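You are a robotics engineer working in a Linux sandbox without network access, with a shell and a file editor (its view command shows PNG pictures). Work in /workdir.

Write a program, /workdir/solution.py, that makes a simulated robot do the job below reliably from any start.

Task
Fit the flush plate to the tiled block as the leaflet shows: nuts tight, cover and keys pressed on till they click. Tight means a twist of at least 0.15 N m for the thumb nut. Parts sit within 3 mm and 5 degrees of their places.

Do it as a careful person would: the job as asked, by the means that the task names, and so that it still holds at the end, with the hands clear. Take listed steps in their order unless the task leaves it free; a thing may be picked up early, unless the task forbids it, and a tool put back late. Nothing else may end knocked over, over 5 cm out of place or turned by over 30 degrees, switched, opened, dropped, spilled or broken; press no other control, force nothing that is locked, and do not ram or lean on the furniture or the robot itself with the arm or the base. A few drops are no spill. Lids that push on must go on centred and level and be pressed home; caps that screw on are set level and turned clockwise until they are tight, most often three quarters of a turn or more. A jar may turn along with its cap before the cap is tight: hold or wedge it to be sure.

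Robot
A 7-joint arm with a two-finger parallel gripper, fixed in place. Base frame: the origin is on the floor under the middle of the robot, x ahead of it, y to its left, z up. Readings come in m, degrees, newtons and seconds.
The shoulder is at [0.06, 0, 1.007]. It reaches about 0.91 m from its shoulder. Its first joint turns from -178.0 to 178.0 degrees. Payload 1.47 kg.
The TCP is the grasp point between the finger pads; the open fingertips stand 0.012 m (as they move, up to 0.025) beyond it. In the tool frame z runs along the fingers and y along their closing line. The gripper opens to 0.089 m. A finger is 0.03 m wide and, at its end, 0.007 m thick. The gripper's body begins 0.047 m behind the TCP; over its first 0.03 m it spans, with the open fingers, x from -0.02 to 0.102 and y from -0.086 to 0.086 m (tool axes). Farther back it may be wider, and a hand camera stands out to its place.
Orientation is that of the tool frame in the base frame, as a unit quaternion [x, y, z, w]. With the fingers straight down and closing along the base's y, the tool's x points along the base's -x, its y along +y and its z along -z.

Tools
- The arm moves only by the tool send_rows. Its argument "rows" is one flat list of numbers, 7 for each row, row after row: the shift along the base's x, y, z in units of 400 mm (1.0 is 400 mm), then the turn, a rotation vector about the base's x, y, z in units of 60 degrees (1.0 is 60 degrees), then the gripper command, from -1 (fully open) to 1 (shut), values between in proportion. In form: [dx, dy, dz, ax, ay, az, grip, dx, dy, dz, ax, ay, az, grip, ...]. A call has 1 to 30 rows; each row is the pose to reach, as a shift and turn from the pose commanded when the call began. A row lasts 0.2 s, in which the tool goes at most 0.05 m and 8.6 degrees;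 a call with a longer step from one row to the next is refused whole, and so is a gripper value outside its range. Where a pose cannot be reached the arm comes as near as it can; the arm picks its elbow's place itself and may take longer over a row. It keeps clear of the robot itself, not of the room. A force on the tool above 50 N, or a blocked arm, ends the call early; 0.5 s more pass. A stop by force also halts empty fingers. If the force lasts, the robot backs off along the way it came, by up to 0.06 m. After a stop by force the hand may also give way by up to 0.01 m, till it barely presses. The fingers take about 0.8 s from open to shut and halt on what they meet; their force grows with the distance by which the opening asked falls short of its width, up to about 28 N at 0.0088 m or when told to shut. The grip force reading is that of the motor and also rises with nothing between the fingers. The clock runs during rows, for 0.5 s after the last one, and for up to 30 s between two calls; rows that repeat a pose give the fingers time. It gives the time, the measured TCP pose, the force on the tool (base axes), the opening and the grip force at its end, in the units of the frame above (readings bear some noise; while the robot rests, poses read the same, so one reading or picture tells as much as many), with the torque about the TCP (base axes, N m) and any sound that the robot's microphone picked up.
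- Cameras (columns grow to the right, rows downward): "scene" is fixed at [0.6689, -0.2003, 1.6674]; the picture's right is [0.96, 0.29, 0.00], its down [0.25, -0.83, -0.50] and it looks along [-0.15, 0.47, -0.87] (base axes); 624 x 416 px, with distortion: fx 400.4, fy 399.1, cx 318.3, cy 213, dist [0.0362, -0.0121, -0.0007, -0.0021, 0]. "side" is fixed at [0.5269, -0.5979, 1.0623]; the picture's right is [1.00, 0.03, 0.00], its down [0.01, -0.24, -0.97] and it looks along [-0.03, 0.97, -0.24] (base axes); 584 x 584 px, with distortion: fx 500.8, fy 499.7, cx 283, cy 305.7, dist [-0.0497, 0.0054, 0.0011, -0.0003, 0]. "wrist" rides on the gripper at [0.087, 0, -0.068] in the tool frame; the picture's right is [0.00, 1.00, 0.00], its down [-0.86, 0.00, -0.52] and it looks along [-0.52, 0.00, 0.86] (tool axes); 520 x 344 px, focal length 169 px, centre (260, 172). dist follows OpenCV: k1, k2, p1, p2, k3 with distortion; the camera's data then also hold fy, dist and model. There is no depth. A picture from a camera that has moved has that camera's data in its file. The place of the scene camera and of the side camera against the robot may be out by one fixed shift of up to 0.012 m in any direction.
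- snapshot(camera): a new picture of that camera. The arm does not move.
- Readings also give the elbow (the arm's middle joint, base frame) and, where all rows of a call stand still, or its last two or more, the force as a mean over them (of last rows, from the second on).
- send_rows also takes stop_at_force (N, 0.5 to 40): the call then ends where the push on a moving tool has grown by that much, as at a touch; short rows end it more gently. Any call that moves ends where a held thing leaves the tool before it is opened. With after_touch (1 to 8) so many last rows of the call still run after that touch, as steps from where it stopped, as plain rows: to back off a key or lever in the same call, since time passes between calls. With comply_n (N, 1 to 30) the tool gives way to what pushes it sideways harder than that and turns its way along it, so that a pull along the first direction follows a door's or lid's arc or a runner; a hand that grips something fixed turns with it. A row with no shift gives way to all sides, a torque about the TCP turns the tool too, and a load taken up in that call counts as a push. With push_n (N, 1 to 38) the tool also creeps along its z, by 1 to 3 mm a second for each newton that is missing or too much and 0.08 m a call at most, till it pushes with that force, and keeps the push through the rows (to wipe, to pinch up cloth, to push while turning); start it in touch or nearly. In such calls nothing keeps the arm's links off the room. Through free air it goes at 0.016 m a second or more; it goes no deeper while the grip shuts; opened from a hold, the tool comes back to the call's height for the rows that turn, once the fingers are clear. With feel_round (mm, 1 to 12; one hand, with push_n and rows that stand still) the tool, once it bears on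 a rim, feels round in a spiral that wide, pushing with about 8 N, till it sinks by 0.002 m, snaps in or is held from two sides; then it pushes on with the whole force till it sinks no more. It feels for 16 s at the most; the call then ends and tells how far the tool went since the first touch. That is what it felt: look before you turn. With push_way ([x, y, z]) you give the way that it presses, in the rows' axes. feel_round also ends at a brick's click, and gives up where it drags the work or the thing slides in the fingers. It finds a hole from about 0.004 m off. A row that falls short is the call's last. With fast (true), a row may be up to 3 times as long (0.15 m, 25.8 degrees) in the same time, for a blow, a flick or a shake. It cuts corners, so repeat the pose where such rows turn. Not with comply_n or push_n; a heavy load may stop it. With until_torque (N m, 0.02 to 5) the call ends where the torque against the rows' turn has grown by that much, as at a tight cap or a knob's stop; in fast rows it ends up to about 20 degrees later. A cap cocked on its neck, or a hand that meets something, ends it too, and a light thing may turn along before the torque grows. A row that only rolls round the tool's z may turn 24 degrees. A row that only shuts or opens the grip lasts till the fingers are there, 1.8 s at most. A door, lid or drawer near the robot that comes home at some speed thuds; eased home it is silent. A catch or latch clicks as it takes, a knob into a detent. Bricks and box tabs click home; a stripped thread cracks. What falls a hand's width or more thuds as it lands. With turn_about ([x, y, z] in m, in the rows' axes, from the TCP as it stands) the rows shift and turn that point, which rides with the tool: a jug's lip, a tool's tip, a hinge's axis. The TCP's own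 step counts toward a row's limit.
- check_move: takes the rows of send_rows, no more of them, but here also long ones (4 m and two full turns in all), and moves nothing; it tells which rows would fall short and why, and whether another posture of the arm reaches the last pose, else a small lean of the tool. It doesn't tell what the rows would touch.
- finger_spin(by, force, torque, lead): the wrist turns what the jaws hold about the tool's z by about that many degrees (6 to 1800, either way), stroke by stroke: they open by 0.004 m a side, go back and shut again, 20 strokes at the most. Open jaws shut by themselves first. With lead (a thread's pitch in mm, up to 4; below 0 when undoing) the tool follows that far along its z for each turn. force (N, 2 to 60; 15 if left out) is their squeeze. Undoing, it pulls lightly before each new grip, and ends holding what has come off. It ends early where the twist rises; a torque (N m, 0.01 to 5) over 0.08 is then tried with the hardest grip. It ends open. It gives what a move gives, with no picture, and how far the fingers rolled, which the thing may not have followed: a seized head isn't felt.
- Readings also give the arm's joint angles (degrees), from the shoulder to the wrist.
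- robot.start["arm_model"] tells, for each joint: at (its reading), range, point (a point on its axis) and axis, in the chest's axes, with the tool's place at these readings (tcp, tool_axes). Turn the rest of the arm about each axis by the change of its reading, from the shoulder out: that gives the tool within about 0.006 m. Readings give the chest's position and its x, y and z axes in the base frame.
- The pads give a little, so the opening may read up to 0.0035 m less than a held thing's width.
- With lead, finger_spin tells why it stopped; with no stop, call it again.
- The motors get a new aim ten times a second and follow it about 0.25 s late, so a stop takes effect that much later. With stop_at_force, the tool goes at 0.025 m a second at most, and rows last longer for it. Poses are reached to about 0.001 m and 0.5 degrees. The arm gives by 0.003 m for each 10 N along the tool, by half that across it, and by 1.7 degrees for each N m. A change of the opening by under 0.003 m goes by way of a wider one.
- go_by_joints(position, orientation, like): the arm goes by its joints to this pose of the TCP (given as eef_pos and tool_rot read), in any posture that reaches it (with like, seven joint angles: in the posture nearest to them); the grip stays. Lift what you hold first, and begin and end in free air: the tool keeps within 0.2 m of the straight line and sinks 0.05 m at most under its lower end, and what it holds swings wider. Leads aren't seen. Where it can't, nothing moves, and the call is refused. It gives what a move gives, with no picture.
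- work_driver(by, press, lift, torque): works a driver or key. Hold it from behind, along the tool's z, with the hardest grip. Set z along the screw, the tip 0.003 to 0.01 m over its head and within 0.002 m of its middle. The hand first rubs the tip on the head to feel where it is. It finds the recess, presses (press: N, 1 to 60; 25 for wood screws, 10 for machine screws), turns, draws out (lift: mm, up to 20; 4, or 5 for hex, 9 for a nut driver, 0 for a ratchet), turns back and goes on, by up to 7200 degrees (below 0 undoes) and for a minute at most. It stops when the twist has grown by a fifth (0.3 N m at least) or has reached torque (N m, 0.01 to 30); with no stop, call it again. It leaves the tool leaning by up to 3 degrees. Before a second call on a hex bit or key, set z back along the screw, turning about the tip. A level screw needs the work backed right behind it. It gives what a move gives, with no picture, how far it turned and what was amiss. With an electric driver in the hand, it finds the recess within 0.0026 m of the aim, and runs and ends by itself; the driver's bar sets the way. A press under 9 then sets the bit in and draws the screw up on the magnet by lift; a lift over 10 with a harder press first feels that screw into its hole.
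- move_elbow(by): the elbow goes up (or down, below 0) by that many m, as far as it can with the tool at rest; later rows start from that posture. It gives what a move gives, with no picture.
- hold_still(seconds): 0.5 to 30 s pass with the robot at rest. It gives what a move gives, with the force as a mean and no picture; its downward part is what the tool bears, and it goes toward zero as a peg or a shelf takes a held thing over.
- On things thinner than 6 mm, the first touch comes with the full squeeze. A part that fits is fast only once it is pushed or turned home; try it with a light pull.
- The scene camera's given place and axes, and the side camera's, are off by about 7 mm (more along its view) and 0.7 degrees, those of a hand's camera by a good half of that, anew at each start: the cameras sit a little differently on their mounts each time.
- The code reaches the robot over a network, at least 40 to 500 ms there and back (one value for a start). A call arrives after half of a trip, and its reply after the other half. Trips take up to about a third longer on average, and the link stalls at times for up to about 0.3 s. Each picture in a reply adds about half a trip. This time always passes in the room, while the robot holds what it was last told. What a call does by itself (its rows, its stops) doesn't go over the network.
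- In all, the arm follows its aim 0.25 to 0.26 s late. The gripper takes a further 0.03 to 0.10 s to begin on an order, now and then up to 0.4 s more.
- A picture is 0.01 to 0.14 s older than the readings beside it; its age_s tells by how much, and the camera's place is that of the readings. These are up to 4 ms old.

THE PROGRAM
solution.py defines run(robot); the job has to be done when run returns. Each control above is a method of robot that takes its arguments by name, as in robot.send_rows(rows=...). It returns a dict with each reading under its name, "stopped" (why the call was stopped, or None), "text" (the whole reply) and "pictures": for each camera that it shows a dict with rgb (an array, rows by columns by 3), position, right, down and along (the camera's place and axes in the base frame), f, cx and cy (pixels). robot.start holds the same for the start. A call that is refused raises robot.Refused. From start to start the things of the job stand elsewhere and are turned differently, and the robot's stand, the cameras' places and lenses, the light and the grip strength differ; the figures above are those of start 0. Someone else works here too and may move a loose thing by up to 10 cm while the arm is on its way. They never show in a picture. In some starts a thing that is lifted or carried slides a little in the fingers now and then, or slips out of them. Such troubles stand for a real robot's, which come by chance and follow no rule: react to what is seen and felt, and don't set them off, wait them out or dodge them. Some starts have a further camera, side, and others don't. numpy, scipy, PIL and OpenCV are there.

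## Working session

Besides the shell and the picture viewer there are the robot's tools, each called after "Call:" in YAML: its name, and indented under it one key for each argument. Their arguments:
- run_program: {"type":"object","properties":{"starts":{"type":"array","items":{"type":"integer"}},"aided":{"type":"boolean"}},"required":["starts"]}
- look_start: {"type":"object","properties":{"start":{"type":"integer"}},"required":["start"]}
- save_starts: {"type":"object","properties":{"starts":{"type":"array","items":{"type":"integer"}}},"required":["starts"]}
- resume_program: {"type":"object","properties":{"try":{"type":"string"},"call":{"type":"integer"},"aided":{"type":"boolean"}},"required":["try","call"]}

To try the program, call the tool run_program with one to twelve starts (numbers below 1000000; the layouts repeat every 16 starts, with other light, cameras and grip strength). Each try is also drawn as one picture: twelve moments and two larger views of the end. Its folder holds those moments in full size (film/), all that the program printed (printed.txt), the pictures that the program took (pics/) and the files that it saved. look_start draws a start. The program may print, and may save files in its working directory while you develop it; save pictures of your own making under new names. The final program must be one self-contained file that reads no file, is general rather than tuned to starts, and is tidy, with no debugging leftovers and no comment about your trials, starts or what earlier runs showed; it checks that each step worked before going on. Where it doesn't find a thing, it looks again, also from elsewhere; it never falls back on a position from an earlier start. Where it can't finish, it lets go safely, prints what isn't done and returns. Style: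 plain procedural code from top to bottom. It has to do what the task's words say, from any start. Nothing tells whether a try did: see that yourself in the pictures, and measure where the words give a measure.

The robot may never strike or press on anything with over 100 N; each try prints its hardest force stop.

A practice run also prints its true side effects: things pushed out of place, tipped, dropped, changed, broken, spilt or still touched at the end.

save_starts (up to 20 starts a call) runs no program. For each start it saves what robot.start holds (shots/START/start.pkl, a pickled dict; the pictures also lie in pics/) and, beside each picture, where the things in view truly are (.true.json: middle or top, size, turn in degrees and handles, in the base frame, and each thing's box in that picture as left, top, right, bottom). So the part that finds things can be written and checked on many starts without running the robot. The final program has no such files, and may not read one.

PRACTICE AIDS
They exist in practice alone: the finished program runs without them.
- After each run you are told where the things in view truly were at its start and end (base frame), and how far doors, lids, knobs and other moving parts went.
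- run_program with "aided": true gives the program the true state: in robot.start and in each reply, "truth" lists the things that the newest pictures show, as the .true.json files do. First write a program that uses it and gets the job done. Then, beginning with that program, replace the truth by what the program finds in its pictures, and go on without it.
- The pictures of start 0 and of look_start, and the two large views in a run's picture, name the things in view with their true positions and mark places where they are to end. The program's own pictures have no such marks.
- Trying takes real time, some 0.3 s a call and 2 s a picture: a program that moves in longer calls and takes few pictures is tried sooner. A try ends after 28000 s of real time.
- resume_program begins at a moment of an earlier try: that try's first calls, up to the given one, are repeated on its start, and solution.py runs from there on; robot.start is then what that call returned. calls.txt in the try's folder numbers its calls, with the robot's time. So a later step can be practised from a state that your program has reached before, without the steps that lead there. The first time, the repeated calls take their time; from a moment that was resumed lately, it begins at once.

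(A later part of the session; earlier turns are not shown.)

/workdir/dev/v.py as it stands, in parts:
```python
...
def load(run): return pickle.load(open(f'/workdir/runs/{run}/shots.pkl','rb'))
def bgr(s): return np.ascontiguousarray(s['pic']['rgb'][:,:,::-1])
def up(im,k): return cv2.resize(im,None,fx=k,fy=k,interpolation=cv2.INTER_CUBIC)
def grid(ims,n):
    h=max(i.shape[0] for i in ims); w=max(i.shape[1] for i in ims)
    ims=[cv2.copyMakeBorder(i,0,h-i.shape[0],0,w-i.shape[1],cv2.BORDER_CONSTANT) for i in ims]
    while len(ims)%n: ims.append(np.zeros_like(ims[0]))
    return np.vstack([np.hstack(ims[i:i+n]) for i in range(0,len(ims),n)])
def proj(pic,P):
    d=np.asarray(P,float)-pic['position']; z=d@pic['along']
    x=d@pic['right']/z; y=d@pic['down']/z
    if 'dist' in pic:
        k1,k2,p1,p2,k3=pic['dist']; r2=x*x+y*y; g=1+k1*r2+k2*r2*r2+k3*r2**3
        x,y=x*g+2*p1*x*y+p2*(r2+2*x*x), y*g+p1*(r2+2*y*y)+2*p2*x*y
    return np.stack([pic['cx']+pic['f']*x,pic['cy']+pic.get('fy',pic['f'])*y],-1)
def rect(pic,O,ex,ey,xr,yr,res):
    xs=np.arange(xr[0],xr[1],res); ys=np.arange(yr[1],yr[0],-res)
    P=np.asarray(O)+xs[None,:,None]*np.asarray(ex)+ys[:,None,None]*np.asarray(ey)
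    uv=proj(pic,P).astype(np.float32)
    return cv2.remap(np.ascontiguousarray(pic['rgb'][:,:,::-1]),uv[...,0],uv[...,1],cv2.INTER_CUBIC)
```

```bash
cd /workdir/dev && python3 -c "
import pickle,numpy as np
np.set_printoptions(precision=1,suppress=True,linewidth=200)
o=pickle.load(open('../runs/007_start0/o.pkl','rb'))
for k in ('1row','saf','small','z1','z3'): print(k); print(o[k][:,3:6].T)
print(o['goj'].T)
"
```

```text
1row
[[ 0.2  0.   0.1  0.   0.4  0.   0.6  0.6  0.2  0.4 -0.8 -0.3 -0.4 -0.5 -0.2  0.2  1.2  1.9  3.6  2.   1.9]
 [-0.4 -0.6 -0.5 -0.4 -0.4 -0.5 -0.3 -0.3 -0.5  0.7  1.2  0.3 -0.6 -0.9 -0.5 -0.6 -0.2 -1.1  0.4  1.1  1. ]
 [-0.3  0.2  0.8  0.  -0.1 -0.5 -0.1  0.5  1.7  0.6  0.1  0.7 -0.4 -0.6 -1.1  0.5  0.8  0.2  0.4 -0.1  0.7]]
saf
[[-0.2  0.   0.1  0.3 -0.9 -0.7 -0.4 -0.5  0.5  1.   0.5  0.   1.5 -0.5 -0.9 -1.1 -1.7 -0.9 -1.1 -1.  -0.5]
 [ 0.  -0.2  0.   0.1 -0.6 -0.3 -1.3  0.  -1.   0.6  0.2  1.2 -0.5 -0.7 -0.1  1.2  1.   0.1  0.   0.   0.5]
 [-0.2 -0.7 -0.6 -1.1 -0.8 -0.4  0.2  0.3  0.   0.1  1.6  0.8  1.7  0.6  1.   1.5  0.1 -0.1 -0.5 -0.2  0.9]]
small
[[-0.5  0.5 -0.1  0.4 -0.1  0.2  0.1  0.   0.2 -0.5  0.2 -0.3  0.1 -0.4  0.5  0.9  0.4  0.1 -0.4 -0.3 -0.6]
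 [ 0.3 -0.3 -0.3  0.2  0.2  0.2  0.3 -0.6 -0.2  0.9  1.   1.   0.5  0.6 -0.4  0.   0.  -0.1 -0.1  1.2  0. ]
 [ 0.7  0.3  0.1  0.3  0.4  0.2  0.7 -0.5 -0.2 -0.1 -0.5 -0.5 -0.2 -0.2 -0.4 -0.4 -0.4  0.7  0.6  0.7  0.7]]
z1
[[ 0.1  1.   0.8  0.5  0.9  0.8  1.   1.1  1.5  0.4  0.1  0.3  0.3  0.   0.1 -0.4 -0.4 -0.4  0.1 -0.4 -0.2]
 [ 0.   0.2  0.2  1.1  0.   0.1  0.1  0.1  0.1 -0.5 -0.4 -0.3 -0.3 -0.3 -0.5  0.7  0.3  0.5 -0.6  0.6 -0.3]
 [ 0.2  0.2  0.1  0.   0.1  0.  -1.3  0.  -0.4 -0.4 -0.7 -1.1  0.1  0.1  0.  -0.1 -0.3 -0.2 -0.3 -0.2  0.7]]
z3
[[ 0.3 -0.7 -0.6 -0.5 -0.2 -0.2 -0.5 -0.2  0.2 -0.4 -0.2  0.2  0.6  0.5 -0.1 -0.8]
 [-0.3  0.4  0.3  0.4 -0.4 -0.5 -0.7 -0.4 -0.5  0.5  0.3 -0.6 -0.7 -0.4 -0.6 -0.8]
 [ 0.3  0.   0.9 -0.2 -0.2 -0.2 -0.8 -0.8 -0.9 -0.4 -0.3 -1.  -1.1 -0.3  0.3  0.2]]
[[ 0.  -0.2 -0.1 -0.1  0.  -0.1  0.2 -0.5  0.  -0.1 -0.2  0.4 -0.4  0.3]
 [ 0.5  0.2  0.2  0.1  0.   0.3  0.2  0.2  0.   0.3  0.2  0.6  0.1  0.2]
 [ 0.3  0.2 -0.1  0.5 -0.5 -0.1 -0.4  0.2  0.5 -0.5 -0.2 -0.2  0.1 -0.4]
 [ 0.  -0.2 -0.1 -0.2 -0.1 -0.2  0.1 -0.5 -0.1  0.   0.   0.3 -0.3  0.4]
 [ 0.4  0.2  0.2  0.1  0.   0.3  0.2  0.2  0.   0.4  0.2  0.5  0.2  0.2]
 [ 0.3  0.3  0.2  0.4 -0.2 -0.3 -0.2 -0.1  0.5 -0.3  0.2  0.   0.4 -0.4]]
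```

```bash
cd /workdir/dev && cat > m1.py <<'EOF'
from v import *
from scipy.spatial.transform import Rotation as Rot
np.set_printoptions(precision=4,suppress=True,linewidth=200)
S=load('004_start0')+load('005_start0')
Ms=[];Ps=[]
for s in S:
    p=s['pic']
    if 'dist' in p: continue
    Rc=np.stack([p['right'],p['down'],p['along']],1); Rt=Rot.from_quat(s['rot']).as_matrix()
    Ms.append(Rt.T@Rc); Ps.append(Rt.T@(p['position']-s['pos']))
print(np.mean(Ms,0),np.std(Ms,0).max(),np.median(Ps,0),np.std(Ps,0))
S=load('004_start0')
c=np.cos(np.radians(45))
ex=np.array([c,-c,0]);ey=np.array([c,c,0])
im=rect(S[8]['pic'],[0.491,0.414,0.785],ex,ey,(-0.14,0.14),(-0.105,0.105),0.0002)
im=(255*(im/255.)**0.6).astype(np.uint8)
for x in range(-140,141,10):
    u=int((x+140)*5); cv2.line(im,(u,0),(u,12),(255,0,0)); cv2.putText(im,str(x),(u-12,25),0,0.4,(255,0,0)); cv2.line(im,(u,520),(u,530),(255,0,0))
for y in range(-100,101,10):
    v=int((105-y)*5); cv2.line(im,(0,v),(12,v),(255,0,0)); cv2.putText(im,str(y),(14,v+4),0,0.4,(255,0,0)); cv2.line(im,(695,v),(705,v),(255,0,0))
cv2.imwrite('/tmp/a.png',im)
EOF
python3 m1.py
```

```text
[[-0.0005 -0.8559 -0.5171]
 [ 1.     -0.0006  0.    ]
 [-0.0003 -0.5171  0.8559]] 0.001448666832347058 [ 0.0866 -0.0001 -0.0678] [0.0004 0.0004 0.0003]
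```

View /tmp/a.png

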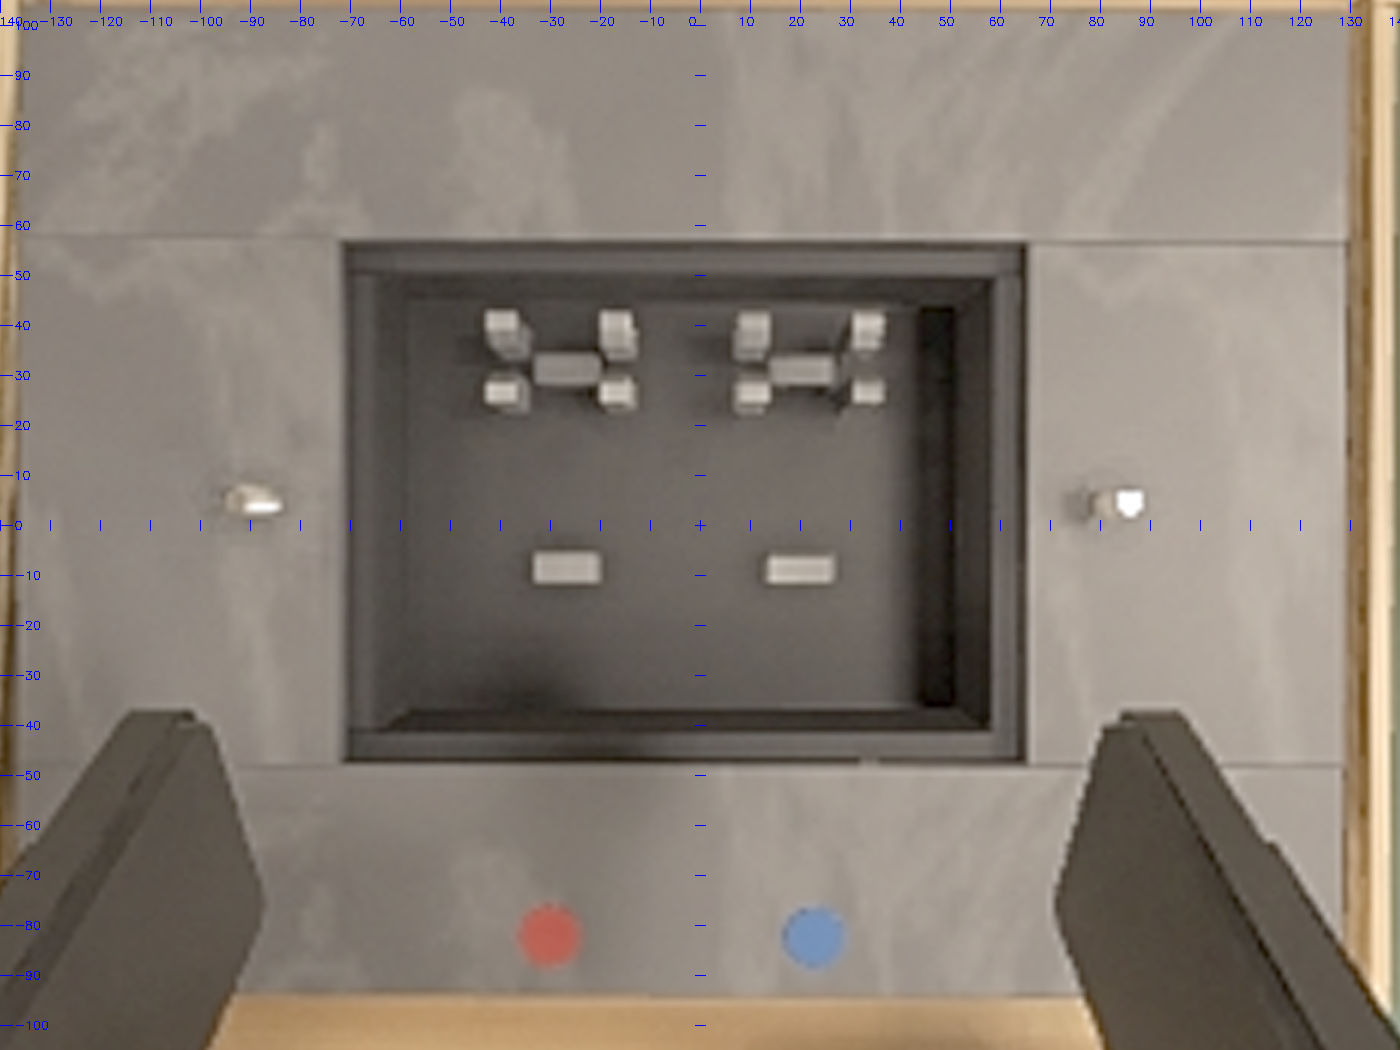

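```bash
cd /workdir/dev && cat > fitdev.py <<'EOF'
# measuring tool: parametric edge models, fitted over several views
from v import *
from scipy.spatial.transform import Rotation as Rot
from scipy.optimize import least_squares
from scipy.ndimage import map_coordinates, gaussian_filter1d
np.set_printoptions(precision=2,suppress=True,linewidth=200)
MR=np.array([[0,-0.8559,-0.5171],[1,0,0],[0,-0.5171,0.8559]]); MP=np.array([0.0866,0,-0.0678])
def Rz(a): return Rot.from_euler('z',a,degrees=True).as_matrix()
def toolpose(pic):
    Rc=np.stack([pic['right'],pic['down'],pic['along']],1); Rt=Rc@MR.T
    return pic['position']-Rt@MP,Rt
def campose(pic,h):
    p,Rt=toolpose(pic)
    return p+Rt@(MP+h[:3]/1000), Rt@Rot.from_rotvec(h[3:6],degrees=True).as_matrix()@MR
def cal(pic,h):
    c,R=campose(pic,np.array(h,float)); q=dict(pic); q.update(position=c,right=R[:,0],down=R[:,1],along=R[:,2],cx=pic['cx']-.5,cy=pic['cy']-.5); return q
def tip(w): return 0.012+np.sqrt(0.055**2-(w/2-0.009)**2)-0.04204
def mask(s):
    m=np.zeros((344,520),np.uint8); w=s['w']; t=tip(w)
    pic=dict(position=MP,right=MR[:,0],down=MR[:,1],along=MR[:,2],f=169.4,cx=260,cy=172)
    for sg in(1,-1):
        for prof in (((0,0),(.008,0),(0,.04),(.014,.04)),((0,.04),(.02,.04),(.036,.06),(0,.06))):
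            P=[(x,sg*(w/2+y),t-z) for x in(-.016,.016) for y,z in prof]
            cv2.fillConvexPoly(m,cv2.convexHull(proj(pic,P).round().astype(np.int32)),1)
    m[305:]=1
    return cv2.dilate(m,np.ones((19,19),np.uint8))
def line(a,b,pol,n=12,trim=0.08):
    a=np.array(a,float);b=np.array(b,float); t=np.linspace(trim,1-trim,n)[:,None]
    T=(b-a)/np.linalg.norm(b-a)
    return np.c_[a+t*(b-a),np.tile(T,(n,1)),np.full(n,pol)]
def rectangle(x0,x1,y0,y1,z,pol,n=12):
    c=[(x0,y0,z),(x1,y0,z),(x1,y1,z),(x0,y1,z)]
    return np.vstack([line(c[i],c[(i+1)%4],pol,n) for i in range(4)])
def ring(x,y,z,r,pol,n=16):
    a=np.arange(n)*2*np.pi/n
    return np.c_[x+r*np.cos(a),y+r*np.sin(a),np.full(n,z),-np.sin(a),np.cos(a),np.zeros(n),np.full(n,pol)]
# pol +1: inside (left of tangent seen from above) brighter, -1 darker, 0 any colour step
def fit(shots,model,par,free,h,freeh=False,radii=(8,5,3,2,1.5,1.5),draw=None):
    par=dict(par); h=np.array(h,float)
    ims=[cv2.GaussianBlur(s['pic']['rgb'].astype(np.float32),(0,0),0.5) for s in shots]; ms=[mask(s) for s in shots]
    def unpack(x):
        p=dict(par); p.update(zip(free,x)); return p,(x[len(free):] if freeh else h)
    def world(p):
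        E=model(p); R=Rz(p['yaw']); return (E[:,:3]@R.T+[p['X'],p['Y'],p.get('Z',0)])/1000,E[:,3:6]@R.T,E[:,6]
    x=np.r_[[par[k] for k in free],h if freeh else []]
    for rad in radii:
        p,hh=unpack(x); P,T,pol=world(p); obs=[]
        for s,im,m in zip(shots,ims,ms):
            c=cal(s['pic'],hh); uv=proj(c,P); t=proj(c,P+1e-4*T)-uv; t/=np.linalg.norm(t,axis=1)[:,None]; n=np.c_[-t[:,1],t[:,0]]
            ok=(uv[:,0]>4)&(uv[:,0]<515)&(uv[:,1]>4)&(uv[:,1]<339)&((P-c['position'])@c['along']>0.02)
            ok[ok]=m[uv[ok,1].astype(int),uv[ok,0].astype(int)]==0
            k=np.arange(-rad-1,rad+1.01,0.25)
            Q=uv[:,None,None]+k[None,:,None,None]*n[:,None,None]+np.array([-1,0,1.])[None,None,:,None]*t[:,None,None]
            pr=np.stack([map_coordinates(im[...,ch],[Q[...,1],Q[...,0]],order=3,mode='nearest').mean(2) for ch in range(3)],-1)
            g=gaussian_filter1d(pr,1.5,axis=1,order=1)*4
            G=np.where(pol[:,None]==0,np.linalg.norm(g,axis=2)/1.7,-pol[:,None]*g.mean(2))
            i=G[:,4:-4].argmax(1)+4; r=np.arange(len(i)); a,b,c_=G[r,i-1],G[r,i],G[r,i+1]
            ok&=(b>3)&(b>=a)&(b>=c_)
            d=k[i]+0.25*0.5*(a-c_)/np.minimum(a-2*b+c_,-1e-6)
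            obs.append((ok,uv+d[:,None]*n,n))
        def res(x):
            p,hh=unpack(x); P,_,_=world(p)
            return np.concatenate([((proj(cal(s['pic'],hh),P[ok])-q[ok])*n[ok]).sum(1) for s,(ok,q,n) in zip(shots,obs)])
        o=least_squares(res,x,loss='cauchy',f_scale=max(0.25,rad/5)); x=o.x
    p,hh=unpack(x); sd=np.sqrt(np.diag(np.linalg.pinv(o.jac.T@o.jac)))*0.25
    r=res(x); print('n',len(r),'mad px %.3f'%np.median(abs(r)),' '.join('%s=%.2f(%.2f)'%(k,p[k],e) for k,e in zip(free,sd)),'h',hh,sd[len(free):])
    if draw:
        out=[];P,_,_=world(p)
        for s,(ok,q,n) in zip(shots,obs):
            uv=proj(cal(s['pic'],hh),P); im=up(bgr(s),draw)
            for (u,v),o_ in zip(uv,ok): cv2.circle(im,(int((u+.5)*draw),int((v+.5)*draw)),1,(0,0,255) if o_ else (255,0,0),-1)
            out.append(im)
        return p,hh,out
    return p,hh
def ticks(im,xr,yr,res,st=10):
    im=im.copy(); k=0.001/res
    for x in range(int(np.ceil(xr[0]*1000/st))*st,int(xr[1]*1000)+1,st):
        u=int(round((x-xr[0]*1000)*k)); cv2.line(im,(u,0),(u,8),(255,0,0)); cv2.putText(im,str(x),(u-10,20),0,0.35,(255,0,0))
    for y in range(int(np.ceil(yr[0]*1000/st))*st,int(yr[1]*1000)+1,st):
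        v=int(round((yr[1]*1000-y)*k)); cv2.line(im,(0,v),(8,v),(255,0,0)); cv2.putText(im,str(y),(10,v+4),0,0.35,(255,0,0))
    return im
def top(s,h,X,Y,Z,yaw,xr,yr,res,st=10,gam=0.7):
    R=Rz(yaw); im=rect(cal(s['pic'],h),np.array([X,Y,Z])/1000,R[:,0],R[:,1],xr,yr,res)
    return ticks((255*(im/255.)**gam).astype(np.uint8),xr,yr,res,st)
EOF
cat > m2.py <<'EOF'
from fitdev import *
S=load('004_start0')[7:13]
def blk(p):
    return np.vstack([rectangle(-p['cx'],p['cx'],-p['cy'],p['cy'],0,-1,20),ring(-p['dx'],p['dy'],p['dz'],p['dr'],0),ring(p['dx'],p['dy'],p['dz'],p['dr'],0),rectangle(-p['ox'],p['ox'],-p['oy'],p['oy'],0,0,20)])
par=dict(X=491,Y=414,Z=785,yaw=-45,cx=68,cy=52,dx=26,dy=-85,dz=0,dr=6,ox=130,oy=97)
p,h=fit(S,blk,par,['X','Y','Z','yaw'],[-4,-3,0,0,0,0],True)
p,h=fit(S,blk,p,['X','Y','Z','yaw','cx','cy','dx','dy','dz','dr','ox','oy'],h,True,radii=(2,1.5,1.5))
pickle.dump((p,h),open('cal0.pkl','wb'))
def rest(p): return np.vstack([rectangle(s*p['x']-p['a'],s*p['x']+p['a'],p['y']-p['b'],p['y']+p['b'],p['z'],1,6) for s in(1,-1)])
b={k:p[k] for k in('X','Y','Z','yaw')}
for y,z in((-14,-30),(31,-30)): fit(S[1:],rest,dict(b,x=26,a=7,y=y,b=3,z=z),['x','a','y','b','z'],h,radii=(5,3,2,1.5,1.5))
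def posts(p): return np.vstack([rectangle(s*p['x']+t*p['u']-p['a'],s*p['x']+t*p['u']+p['a'],p['y']+v*p['v']-p['b'],p['y']+v*p['v']+p['b'],p['z'],1,4) for s in(1,-1) for t in (1,-1) for v in(1,-1)])
fit(S[1:],posts,dict(b,x=26,u=12,v=7,a=3,y=31,b=2.5,z=-10),['x','u','v','a','y','b','z'],h,radii=(3,3,2,1.5,1.5))
def ledge(p): return rectangle(-p['a'],p['a'],-p['b'],p['b'],p['z'],0)
fit(S[1:],ledge,dict(b,a=62,b=46,z=-3),['a','b','z'],h,radii=(2,1.5,1.5))
ims=[top(s,h,p['X'],p['Y'],p['Z']+z,p['yaw'],(-0.05,0.1),(-0.02,0.055),0.00016,5) for s,z in ((S[2],-8),(S[4],-8),(S[3],14),(S[5],14))]
cv2.imwrite('/tmp/a.png',grid(ims,2))
EOF
python3 m2.py
```

```text
n 994 mad px 0.310 X=491.53(0.03) Y=414.07(0.03) Z=786.28(0.12) yaw=-45.06(0.07) h [-3.25  1.84  0.97 -0.24 -0.3  -0.31] [0.07 0.12 0.12 0.03 0.02 0.07]
n 999 mad px 0.124 X=491.55(0.02) Y=414.06(0.02) Z=786.18(0.07) yaw=-45.30(0.06) cx=67.22(0.06) cy=51.29(0.05) dx=25.89(0.05) dy=-84.74(0.11) dz=0.20(0.12) dr=5.83(0.03) ox=129.61(0.11) oy=96.70(0.09) h [-4.29  2.3   1.56 -0.2  -0.15 -0.05] [0.1  0.07 0.12 0.02 0.02 0.05]
n 240 mad px 0.157 x=25.93(0.04) a=6.91(0.04) y=-13.95(0.04) b=2.97(0.04) z=-25.93(0.10) h [-4.29  2.3   1.56 -0.2  -0.15 -0.05] []
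n 225 mad px 0.138 x=25.88(0.04) a=6.89(0.04) y=29.90(0.04) b=2.96(0.04) z=-26.22(0.10) h [-4.29  2.3   1.56 -0.2  -0.15 -0.05] []
n 631 mad px 0.140 x=25.88(0.02) u=11.63(0.02) v=7.22(0.02) a=2.93(0.02) y=29.83(0.02) b=1.86(0.02) z=-9.83(0.05) h [-4.29  2.3   1.56 -0.2  -0.15 -0.05] []
n 221 mad px 0.095 a=61.88(0.03) b=46.09(0.03) z=-5.05(0.07) h [-4.29  2.3   1.56 -0.2  -0.15 -0.05] []
```

View /tmp/a.png

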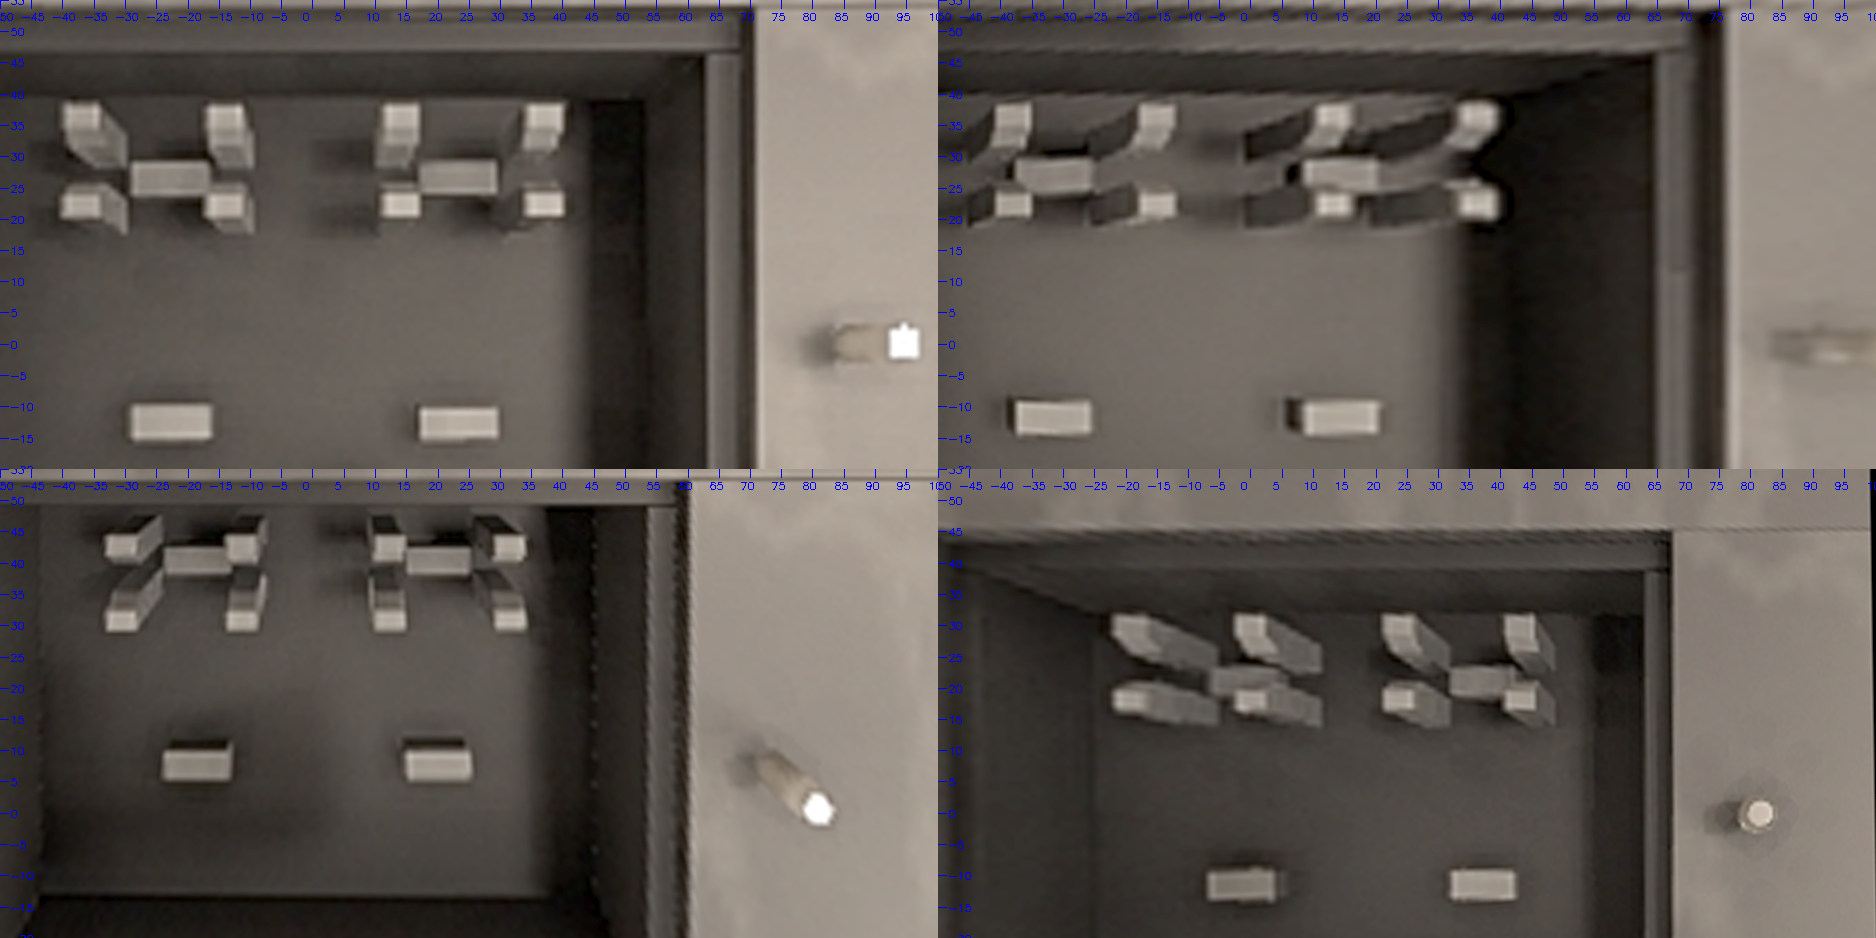

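```bash
cd /workdir/dev && cat > m3.py <<'EOF'
from fitdev import *
S4=load('004_start0'); S=load('005_start0')
def blk(p):
    return np.vstack([rectangle(-p['cx'],p['cx'],-p['cy'],p['cy'],0,-1,20),ring(-26,-85,p['dz'],p['dr'],0),ring(26,-85,p['dz'],p['dr'],0),rectangle(-130,130,-97,97,0,0,20)]+
     [rectangle(s*26-p['a'],s*26+p['a'],-14-p['b'],-14+p['b'],p['z'],1,5) for s in(1,-1)])
p,h=pickle.load(open('cal0.pkl','rb')); p.update(a=7,b=3,z=-26)
p,h=fit(S4[7:13]+[S[i] for i in(12,16)],blk,p,['X','Y','Z','yaw','cx','cy','dr','a','b','z'],h,True,radii=(2,1.5,1.5))
pickle.dump((p,h),open('cal1.pkl','wb'))
def stud(p): return np.vstack([ring(s*p['x'],0,p['z'],p['r'],1,10) for s in(1,-1)])
fit(S4[8:13],stud,dict(p,x=82,z=14,r=2),['x','z','r'],h,radii=(2,1.5,1.5))
print('guide')
def guide(p): return np.vstack([rectangle(-p['a'],p['a'],-p['b'],p['b'],0,1,15),ring(-p['hx'],p['hy'],0,p['r'],-1),ring(p['hx'],p['hy'],0,p['r'],-1)])
g,_=fit(S[0:5],guide,dict(X=177,Y=606,Z=750,yaw=-48,a=67,b=51,hx=26,hy=0,r=4),['X','Y','Z','yaw','a','b','hx','hy','r'],h,radii=(4,3,2,1.5))
def fin(p): return rectangle(p['x']-p['a'],p['x']+p['a'],p['y']-p['b'],p['y']+p['b'],p['z'],1,8)
fit(S[0:5],fin,dict(g,x=0,y=0,a=5,b=20,z=12),['x','y','a','b','z'],h,radii=(3,2,1.5))
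print('frame')
def frame(p): return np.vstack([rectangle(-p['a'],p['a'],-p['b'],p['b'],0,1,20),ring(-p['hx'],p['hy'],0,p['r'],-1),ring(p['hx'],p['hy'],0,p['r'],-1),line((p['wx'],30,0),(p['wx'],-30,0),1),line((-p['wx'],-30,0),(-p['wx'],30,0),1)])
F=[S[i] for i in(0,1,2,3,4,6,7,8)]
f,_=fit(F,frame,dict(X=322,Y=659,Z=749,yaw=-48,a=105.5,b=68,hx=82,hy=0,r=4,wx=58),['X','Y','Z','yaw','a','b','hx','hy','r','wx'],h,radii=(4,3,2,1.5))
print('cover')
def cover(p): return np.vstack([rectangle(-p['a'],p['a'],-p['b'],p['b'],0,1,20),rectangle(p['x0'],p['x1'],p['y0'],p['y1'],0,-1),rectangle(p['x2'],p['x3'],p['y0'],p['y1'],0,-1)])
c,_=fit(S[32:36],cover,dict(X=728,Y=233,Z=770,yaw=-45,a=110,b=72.5,x0=-53,x1=0,x2=10,x3=48,y0=-33,y1=33),['X','Y','Z','yaw','a','b','x0','x1','x2','x3','y0','y1'],h,radii=(5,3,2,1.5))
print('rocker')
def rocker(p): return np.vstack([rectangle(-p['a'],p['a'],-p['b'],p['b'],0,1),ring(0,p['y'],0,p['r'],-1)])
r,_=fit(S[10:13],rocker,dict(X=314,Y=367,Z=756,yaw=-150,a=7,b=29.5,y=-10,r=5),['X','Y','Z','yaw','a','b','y','r'],h,radii=(5,3,2,1.5))
print('lkey')
k,_=fit(S[12:16],rocker,dict(X=413,Y=263,Z=756,yaw=-126,a=25.5,b=32,y=0,r=10),['X','Y','Z','yaw','a','b','y','r'],h,radii=(4,3,2,1.5))
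print('skey')
k,_=fit([S[i] for i in(22,23,29,30,28)],rocker,dict(X=664,Y=67,Z=762,yaw=81,a=18.5,b=32,y=0,r=7),['X','Y','Z','yaw','a','b','y','r'],h,radii=(4,3,2,1.5))
print('nut')
def nut(p): return np.vstack([ring(0,0,0,p['r'],-1),ring(0,0,0,p['q'],-1)])
fit([S[i] for i in(18,19,20)],nut,dict(X=478,Y=161,Z=751,yaw=0,r=12,q=3.5),['X','Y','Z','r','q'],h,radii=(2,1.5))
ims=[top(S[6],h,f['X'],f['Y'],f['Z']+12,f['yaw'],(-0.11,0.11),(-0.075,0.075),0.00025),top(S[7],h,f['X'],f['Y'],f['Z']+12,f['yaw'],(-0.11,0.11),(-0.075,0.075),0.00025),
 np.hstack([top(S[11],h,r['X'],r['Y'],r['Z']-8,r['yaw'],(-0.025,0.025),(-0.04,0.04),0.000135,5),top(S[10],h,r['X'],r['Y'],r['Z']-8,r['yaw'],(-0.025,0.025),(-0.04,0.04),0.000135,5)]),
 np.hstack([top(S[24],h,700,-53,747,-172,(-0.03,0.03),(-0.04,0.04),0.000135,5),top(S[18],h,478,161,751,0,(-0.025,0.025),(-0.04,0.04),0.000135,5)])]
cv2.imwrite('/tmp/a.png',grid(ims,2))
EOF
python3 m3.py
```

```text
n 1477 mad px 0.134 X=491.60(0.02) Y=414.02(0.02) Z=786.11(0.06) yaw=-45.00(0.02) cx=67.42(0.02) cy=51.44(0.02) dr=5.85(0.02) a=6.98(0.04) b=2.96(0.04) z=-25.90(0.09) h [-3.98  2.08  1.25 -0.16 -0.18 -0.33] [0.04 0.05 0.06 0.02 0.01 0.01]
n 92 mad px 0.201 x=81.93(0.07) z=13.08(0.12) r=1.99(0.04) h [-3.98  2.08  1.25 -0.16 -0.18 -0.33] []
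guide
n 449 mad px 0.111 X=177.03(0.03) Y=606.52(0.03) Z=750.38(0.04) yaw=-47.82(0.03) a=66.86(0.03) b=50.84(0.03) hx=26.02(0.04) hy=0.05(0.05) r=3.45(0.03) h [-3.98  2.08  1.25 -0.16 -0.18 -0.33] []
n 148 mad px 0.094 x=-0.05(0.04) y=-0.02(0.04) a=4.89(0.04) b=19.67(0.04) z=10.91(0.08) h [-3.98  2.08  1.25 -0.16 -0.18 -0.33] []
frame
n 809 mad px 0.118 X=322.04(0.03) Y=659.64(0.03) Z=749.82(0.03) yaw=-47.81(0.02) a=105.63(0.02) b=68.03(0.03) hx=82.11(0.04) hy=-0.02(0.05) r=3.43(0.03) wx=58.11(0.03) h [-3.98  2.08  1.25 -0.16 -0.18 -0.33] []
cover
n 662 mad px 0.170 X=728.45(0.03) Y=233.47(0.04) Z=769.32(0.06) yaw=-44.96(0.02) a=110.54(0.04) b=72.71(0.04) x0=-55.22(0.07) x1=-2.84(0.06) x2=9.02(0.06) x3=47.39(0.07) y0=-32.69(0.05) y1=32.24(0.06) h [-3.98  2.08  1.25 -0.16 -0.18 -0.33] []
rocker
n 192 mad px 0.100 X=314.13(0.03) Y=366.93(0.03) Z=755.63(0.03) yaw=-150.17(0.10) a=7.95(0.03) b=29.50(0.03) y=-10.59(0.07) r=4.95(0.04) h [-3.98  2.08  1.25 -0.16 -0.18 -0.33] []
lkey
n 256 mad px 0.221 X=413.43(0.04) Y=263.61(0.04) Z=755.65(0.07) yaw=-125.48(0.12) a=24.76(0.06) b=31.46(0.04) y=-0.08(0.07) r=10.07(0.04) h [-3.98  2.08  1.25 -0.16 -0.18 -0.33] []
skey
n 301 mad px 0.177 X=663.98(0.04) Y=67.01(0.04) Z=761.72(0.05) yaw=81.40(0.12) a=17.88(0.04) b=31.33(0.04) y=0.29(0.07) r=7.25(0.04) h [-3.98  2.08  1.25 -0.16 -0.18 -0.33] []
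nut
n 83 mad px 0.113 X=477.99(0.06) Y=161.32(0.06) Z=750.87(0.11) r=12.13(0.08) q=3.21(0.05) h [-3.98  2.08  1.25 -0.16 -0.18 -0.33] []
```

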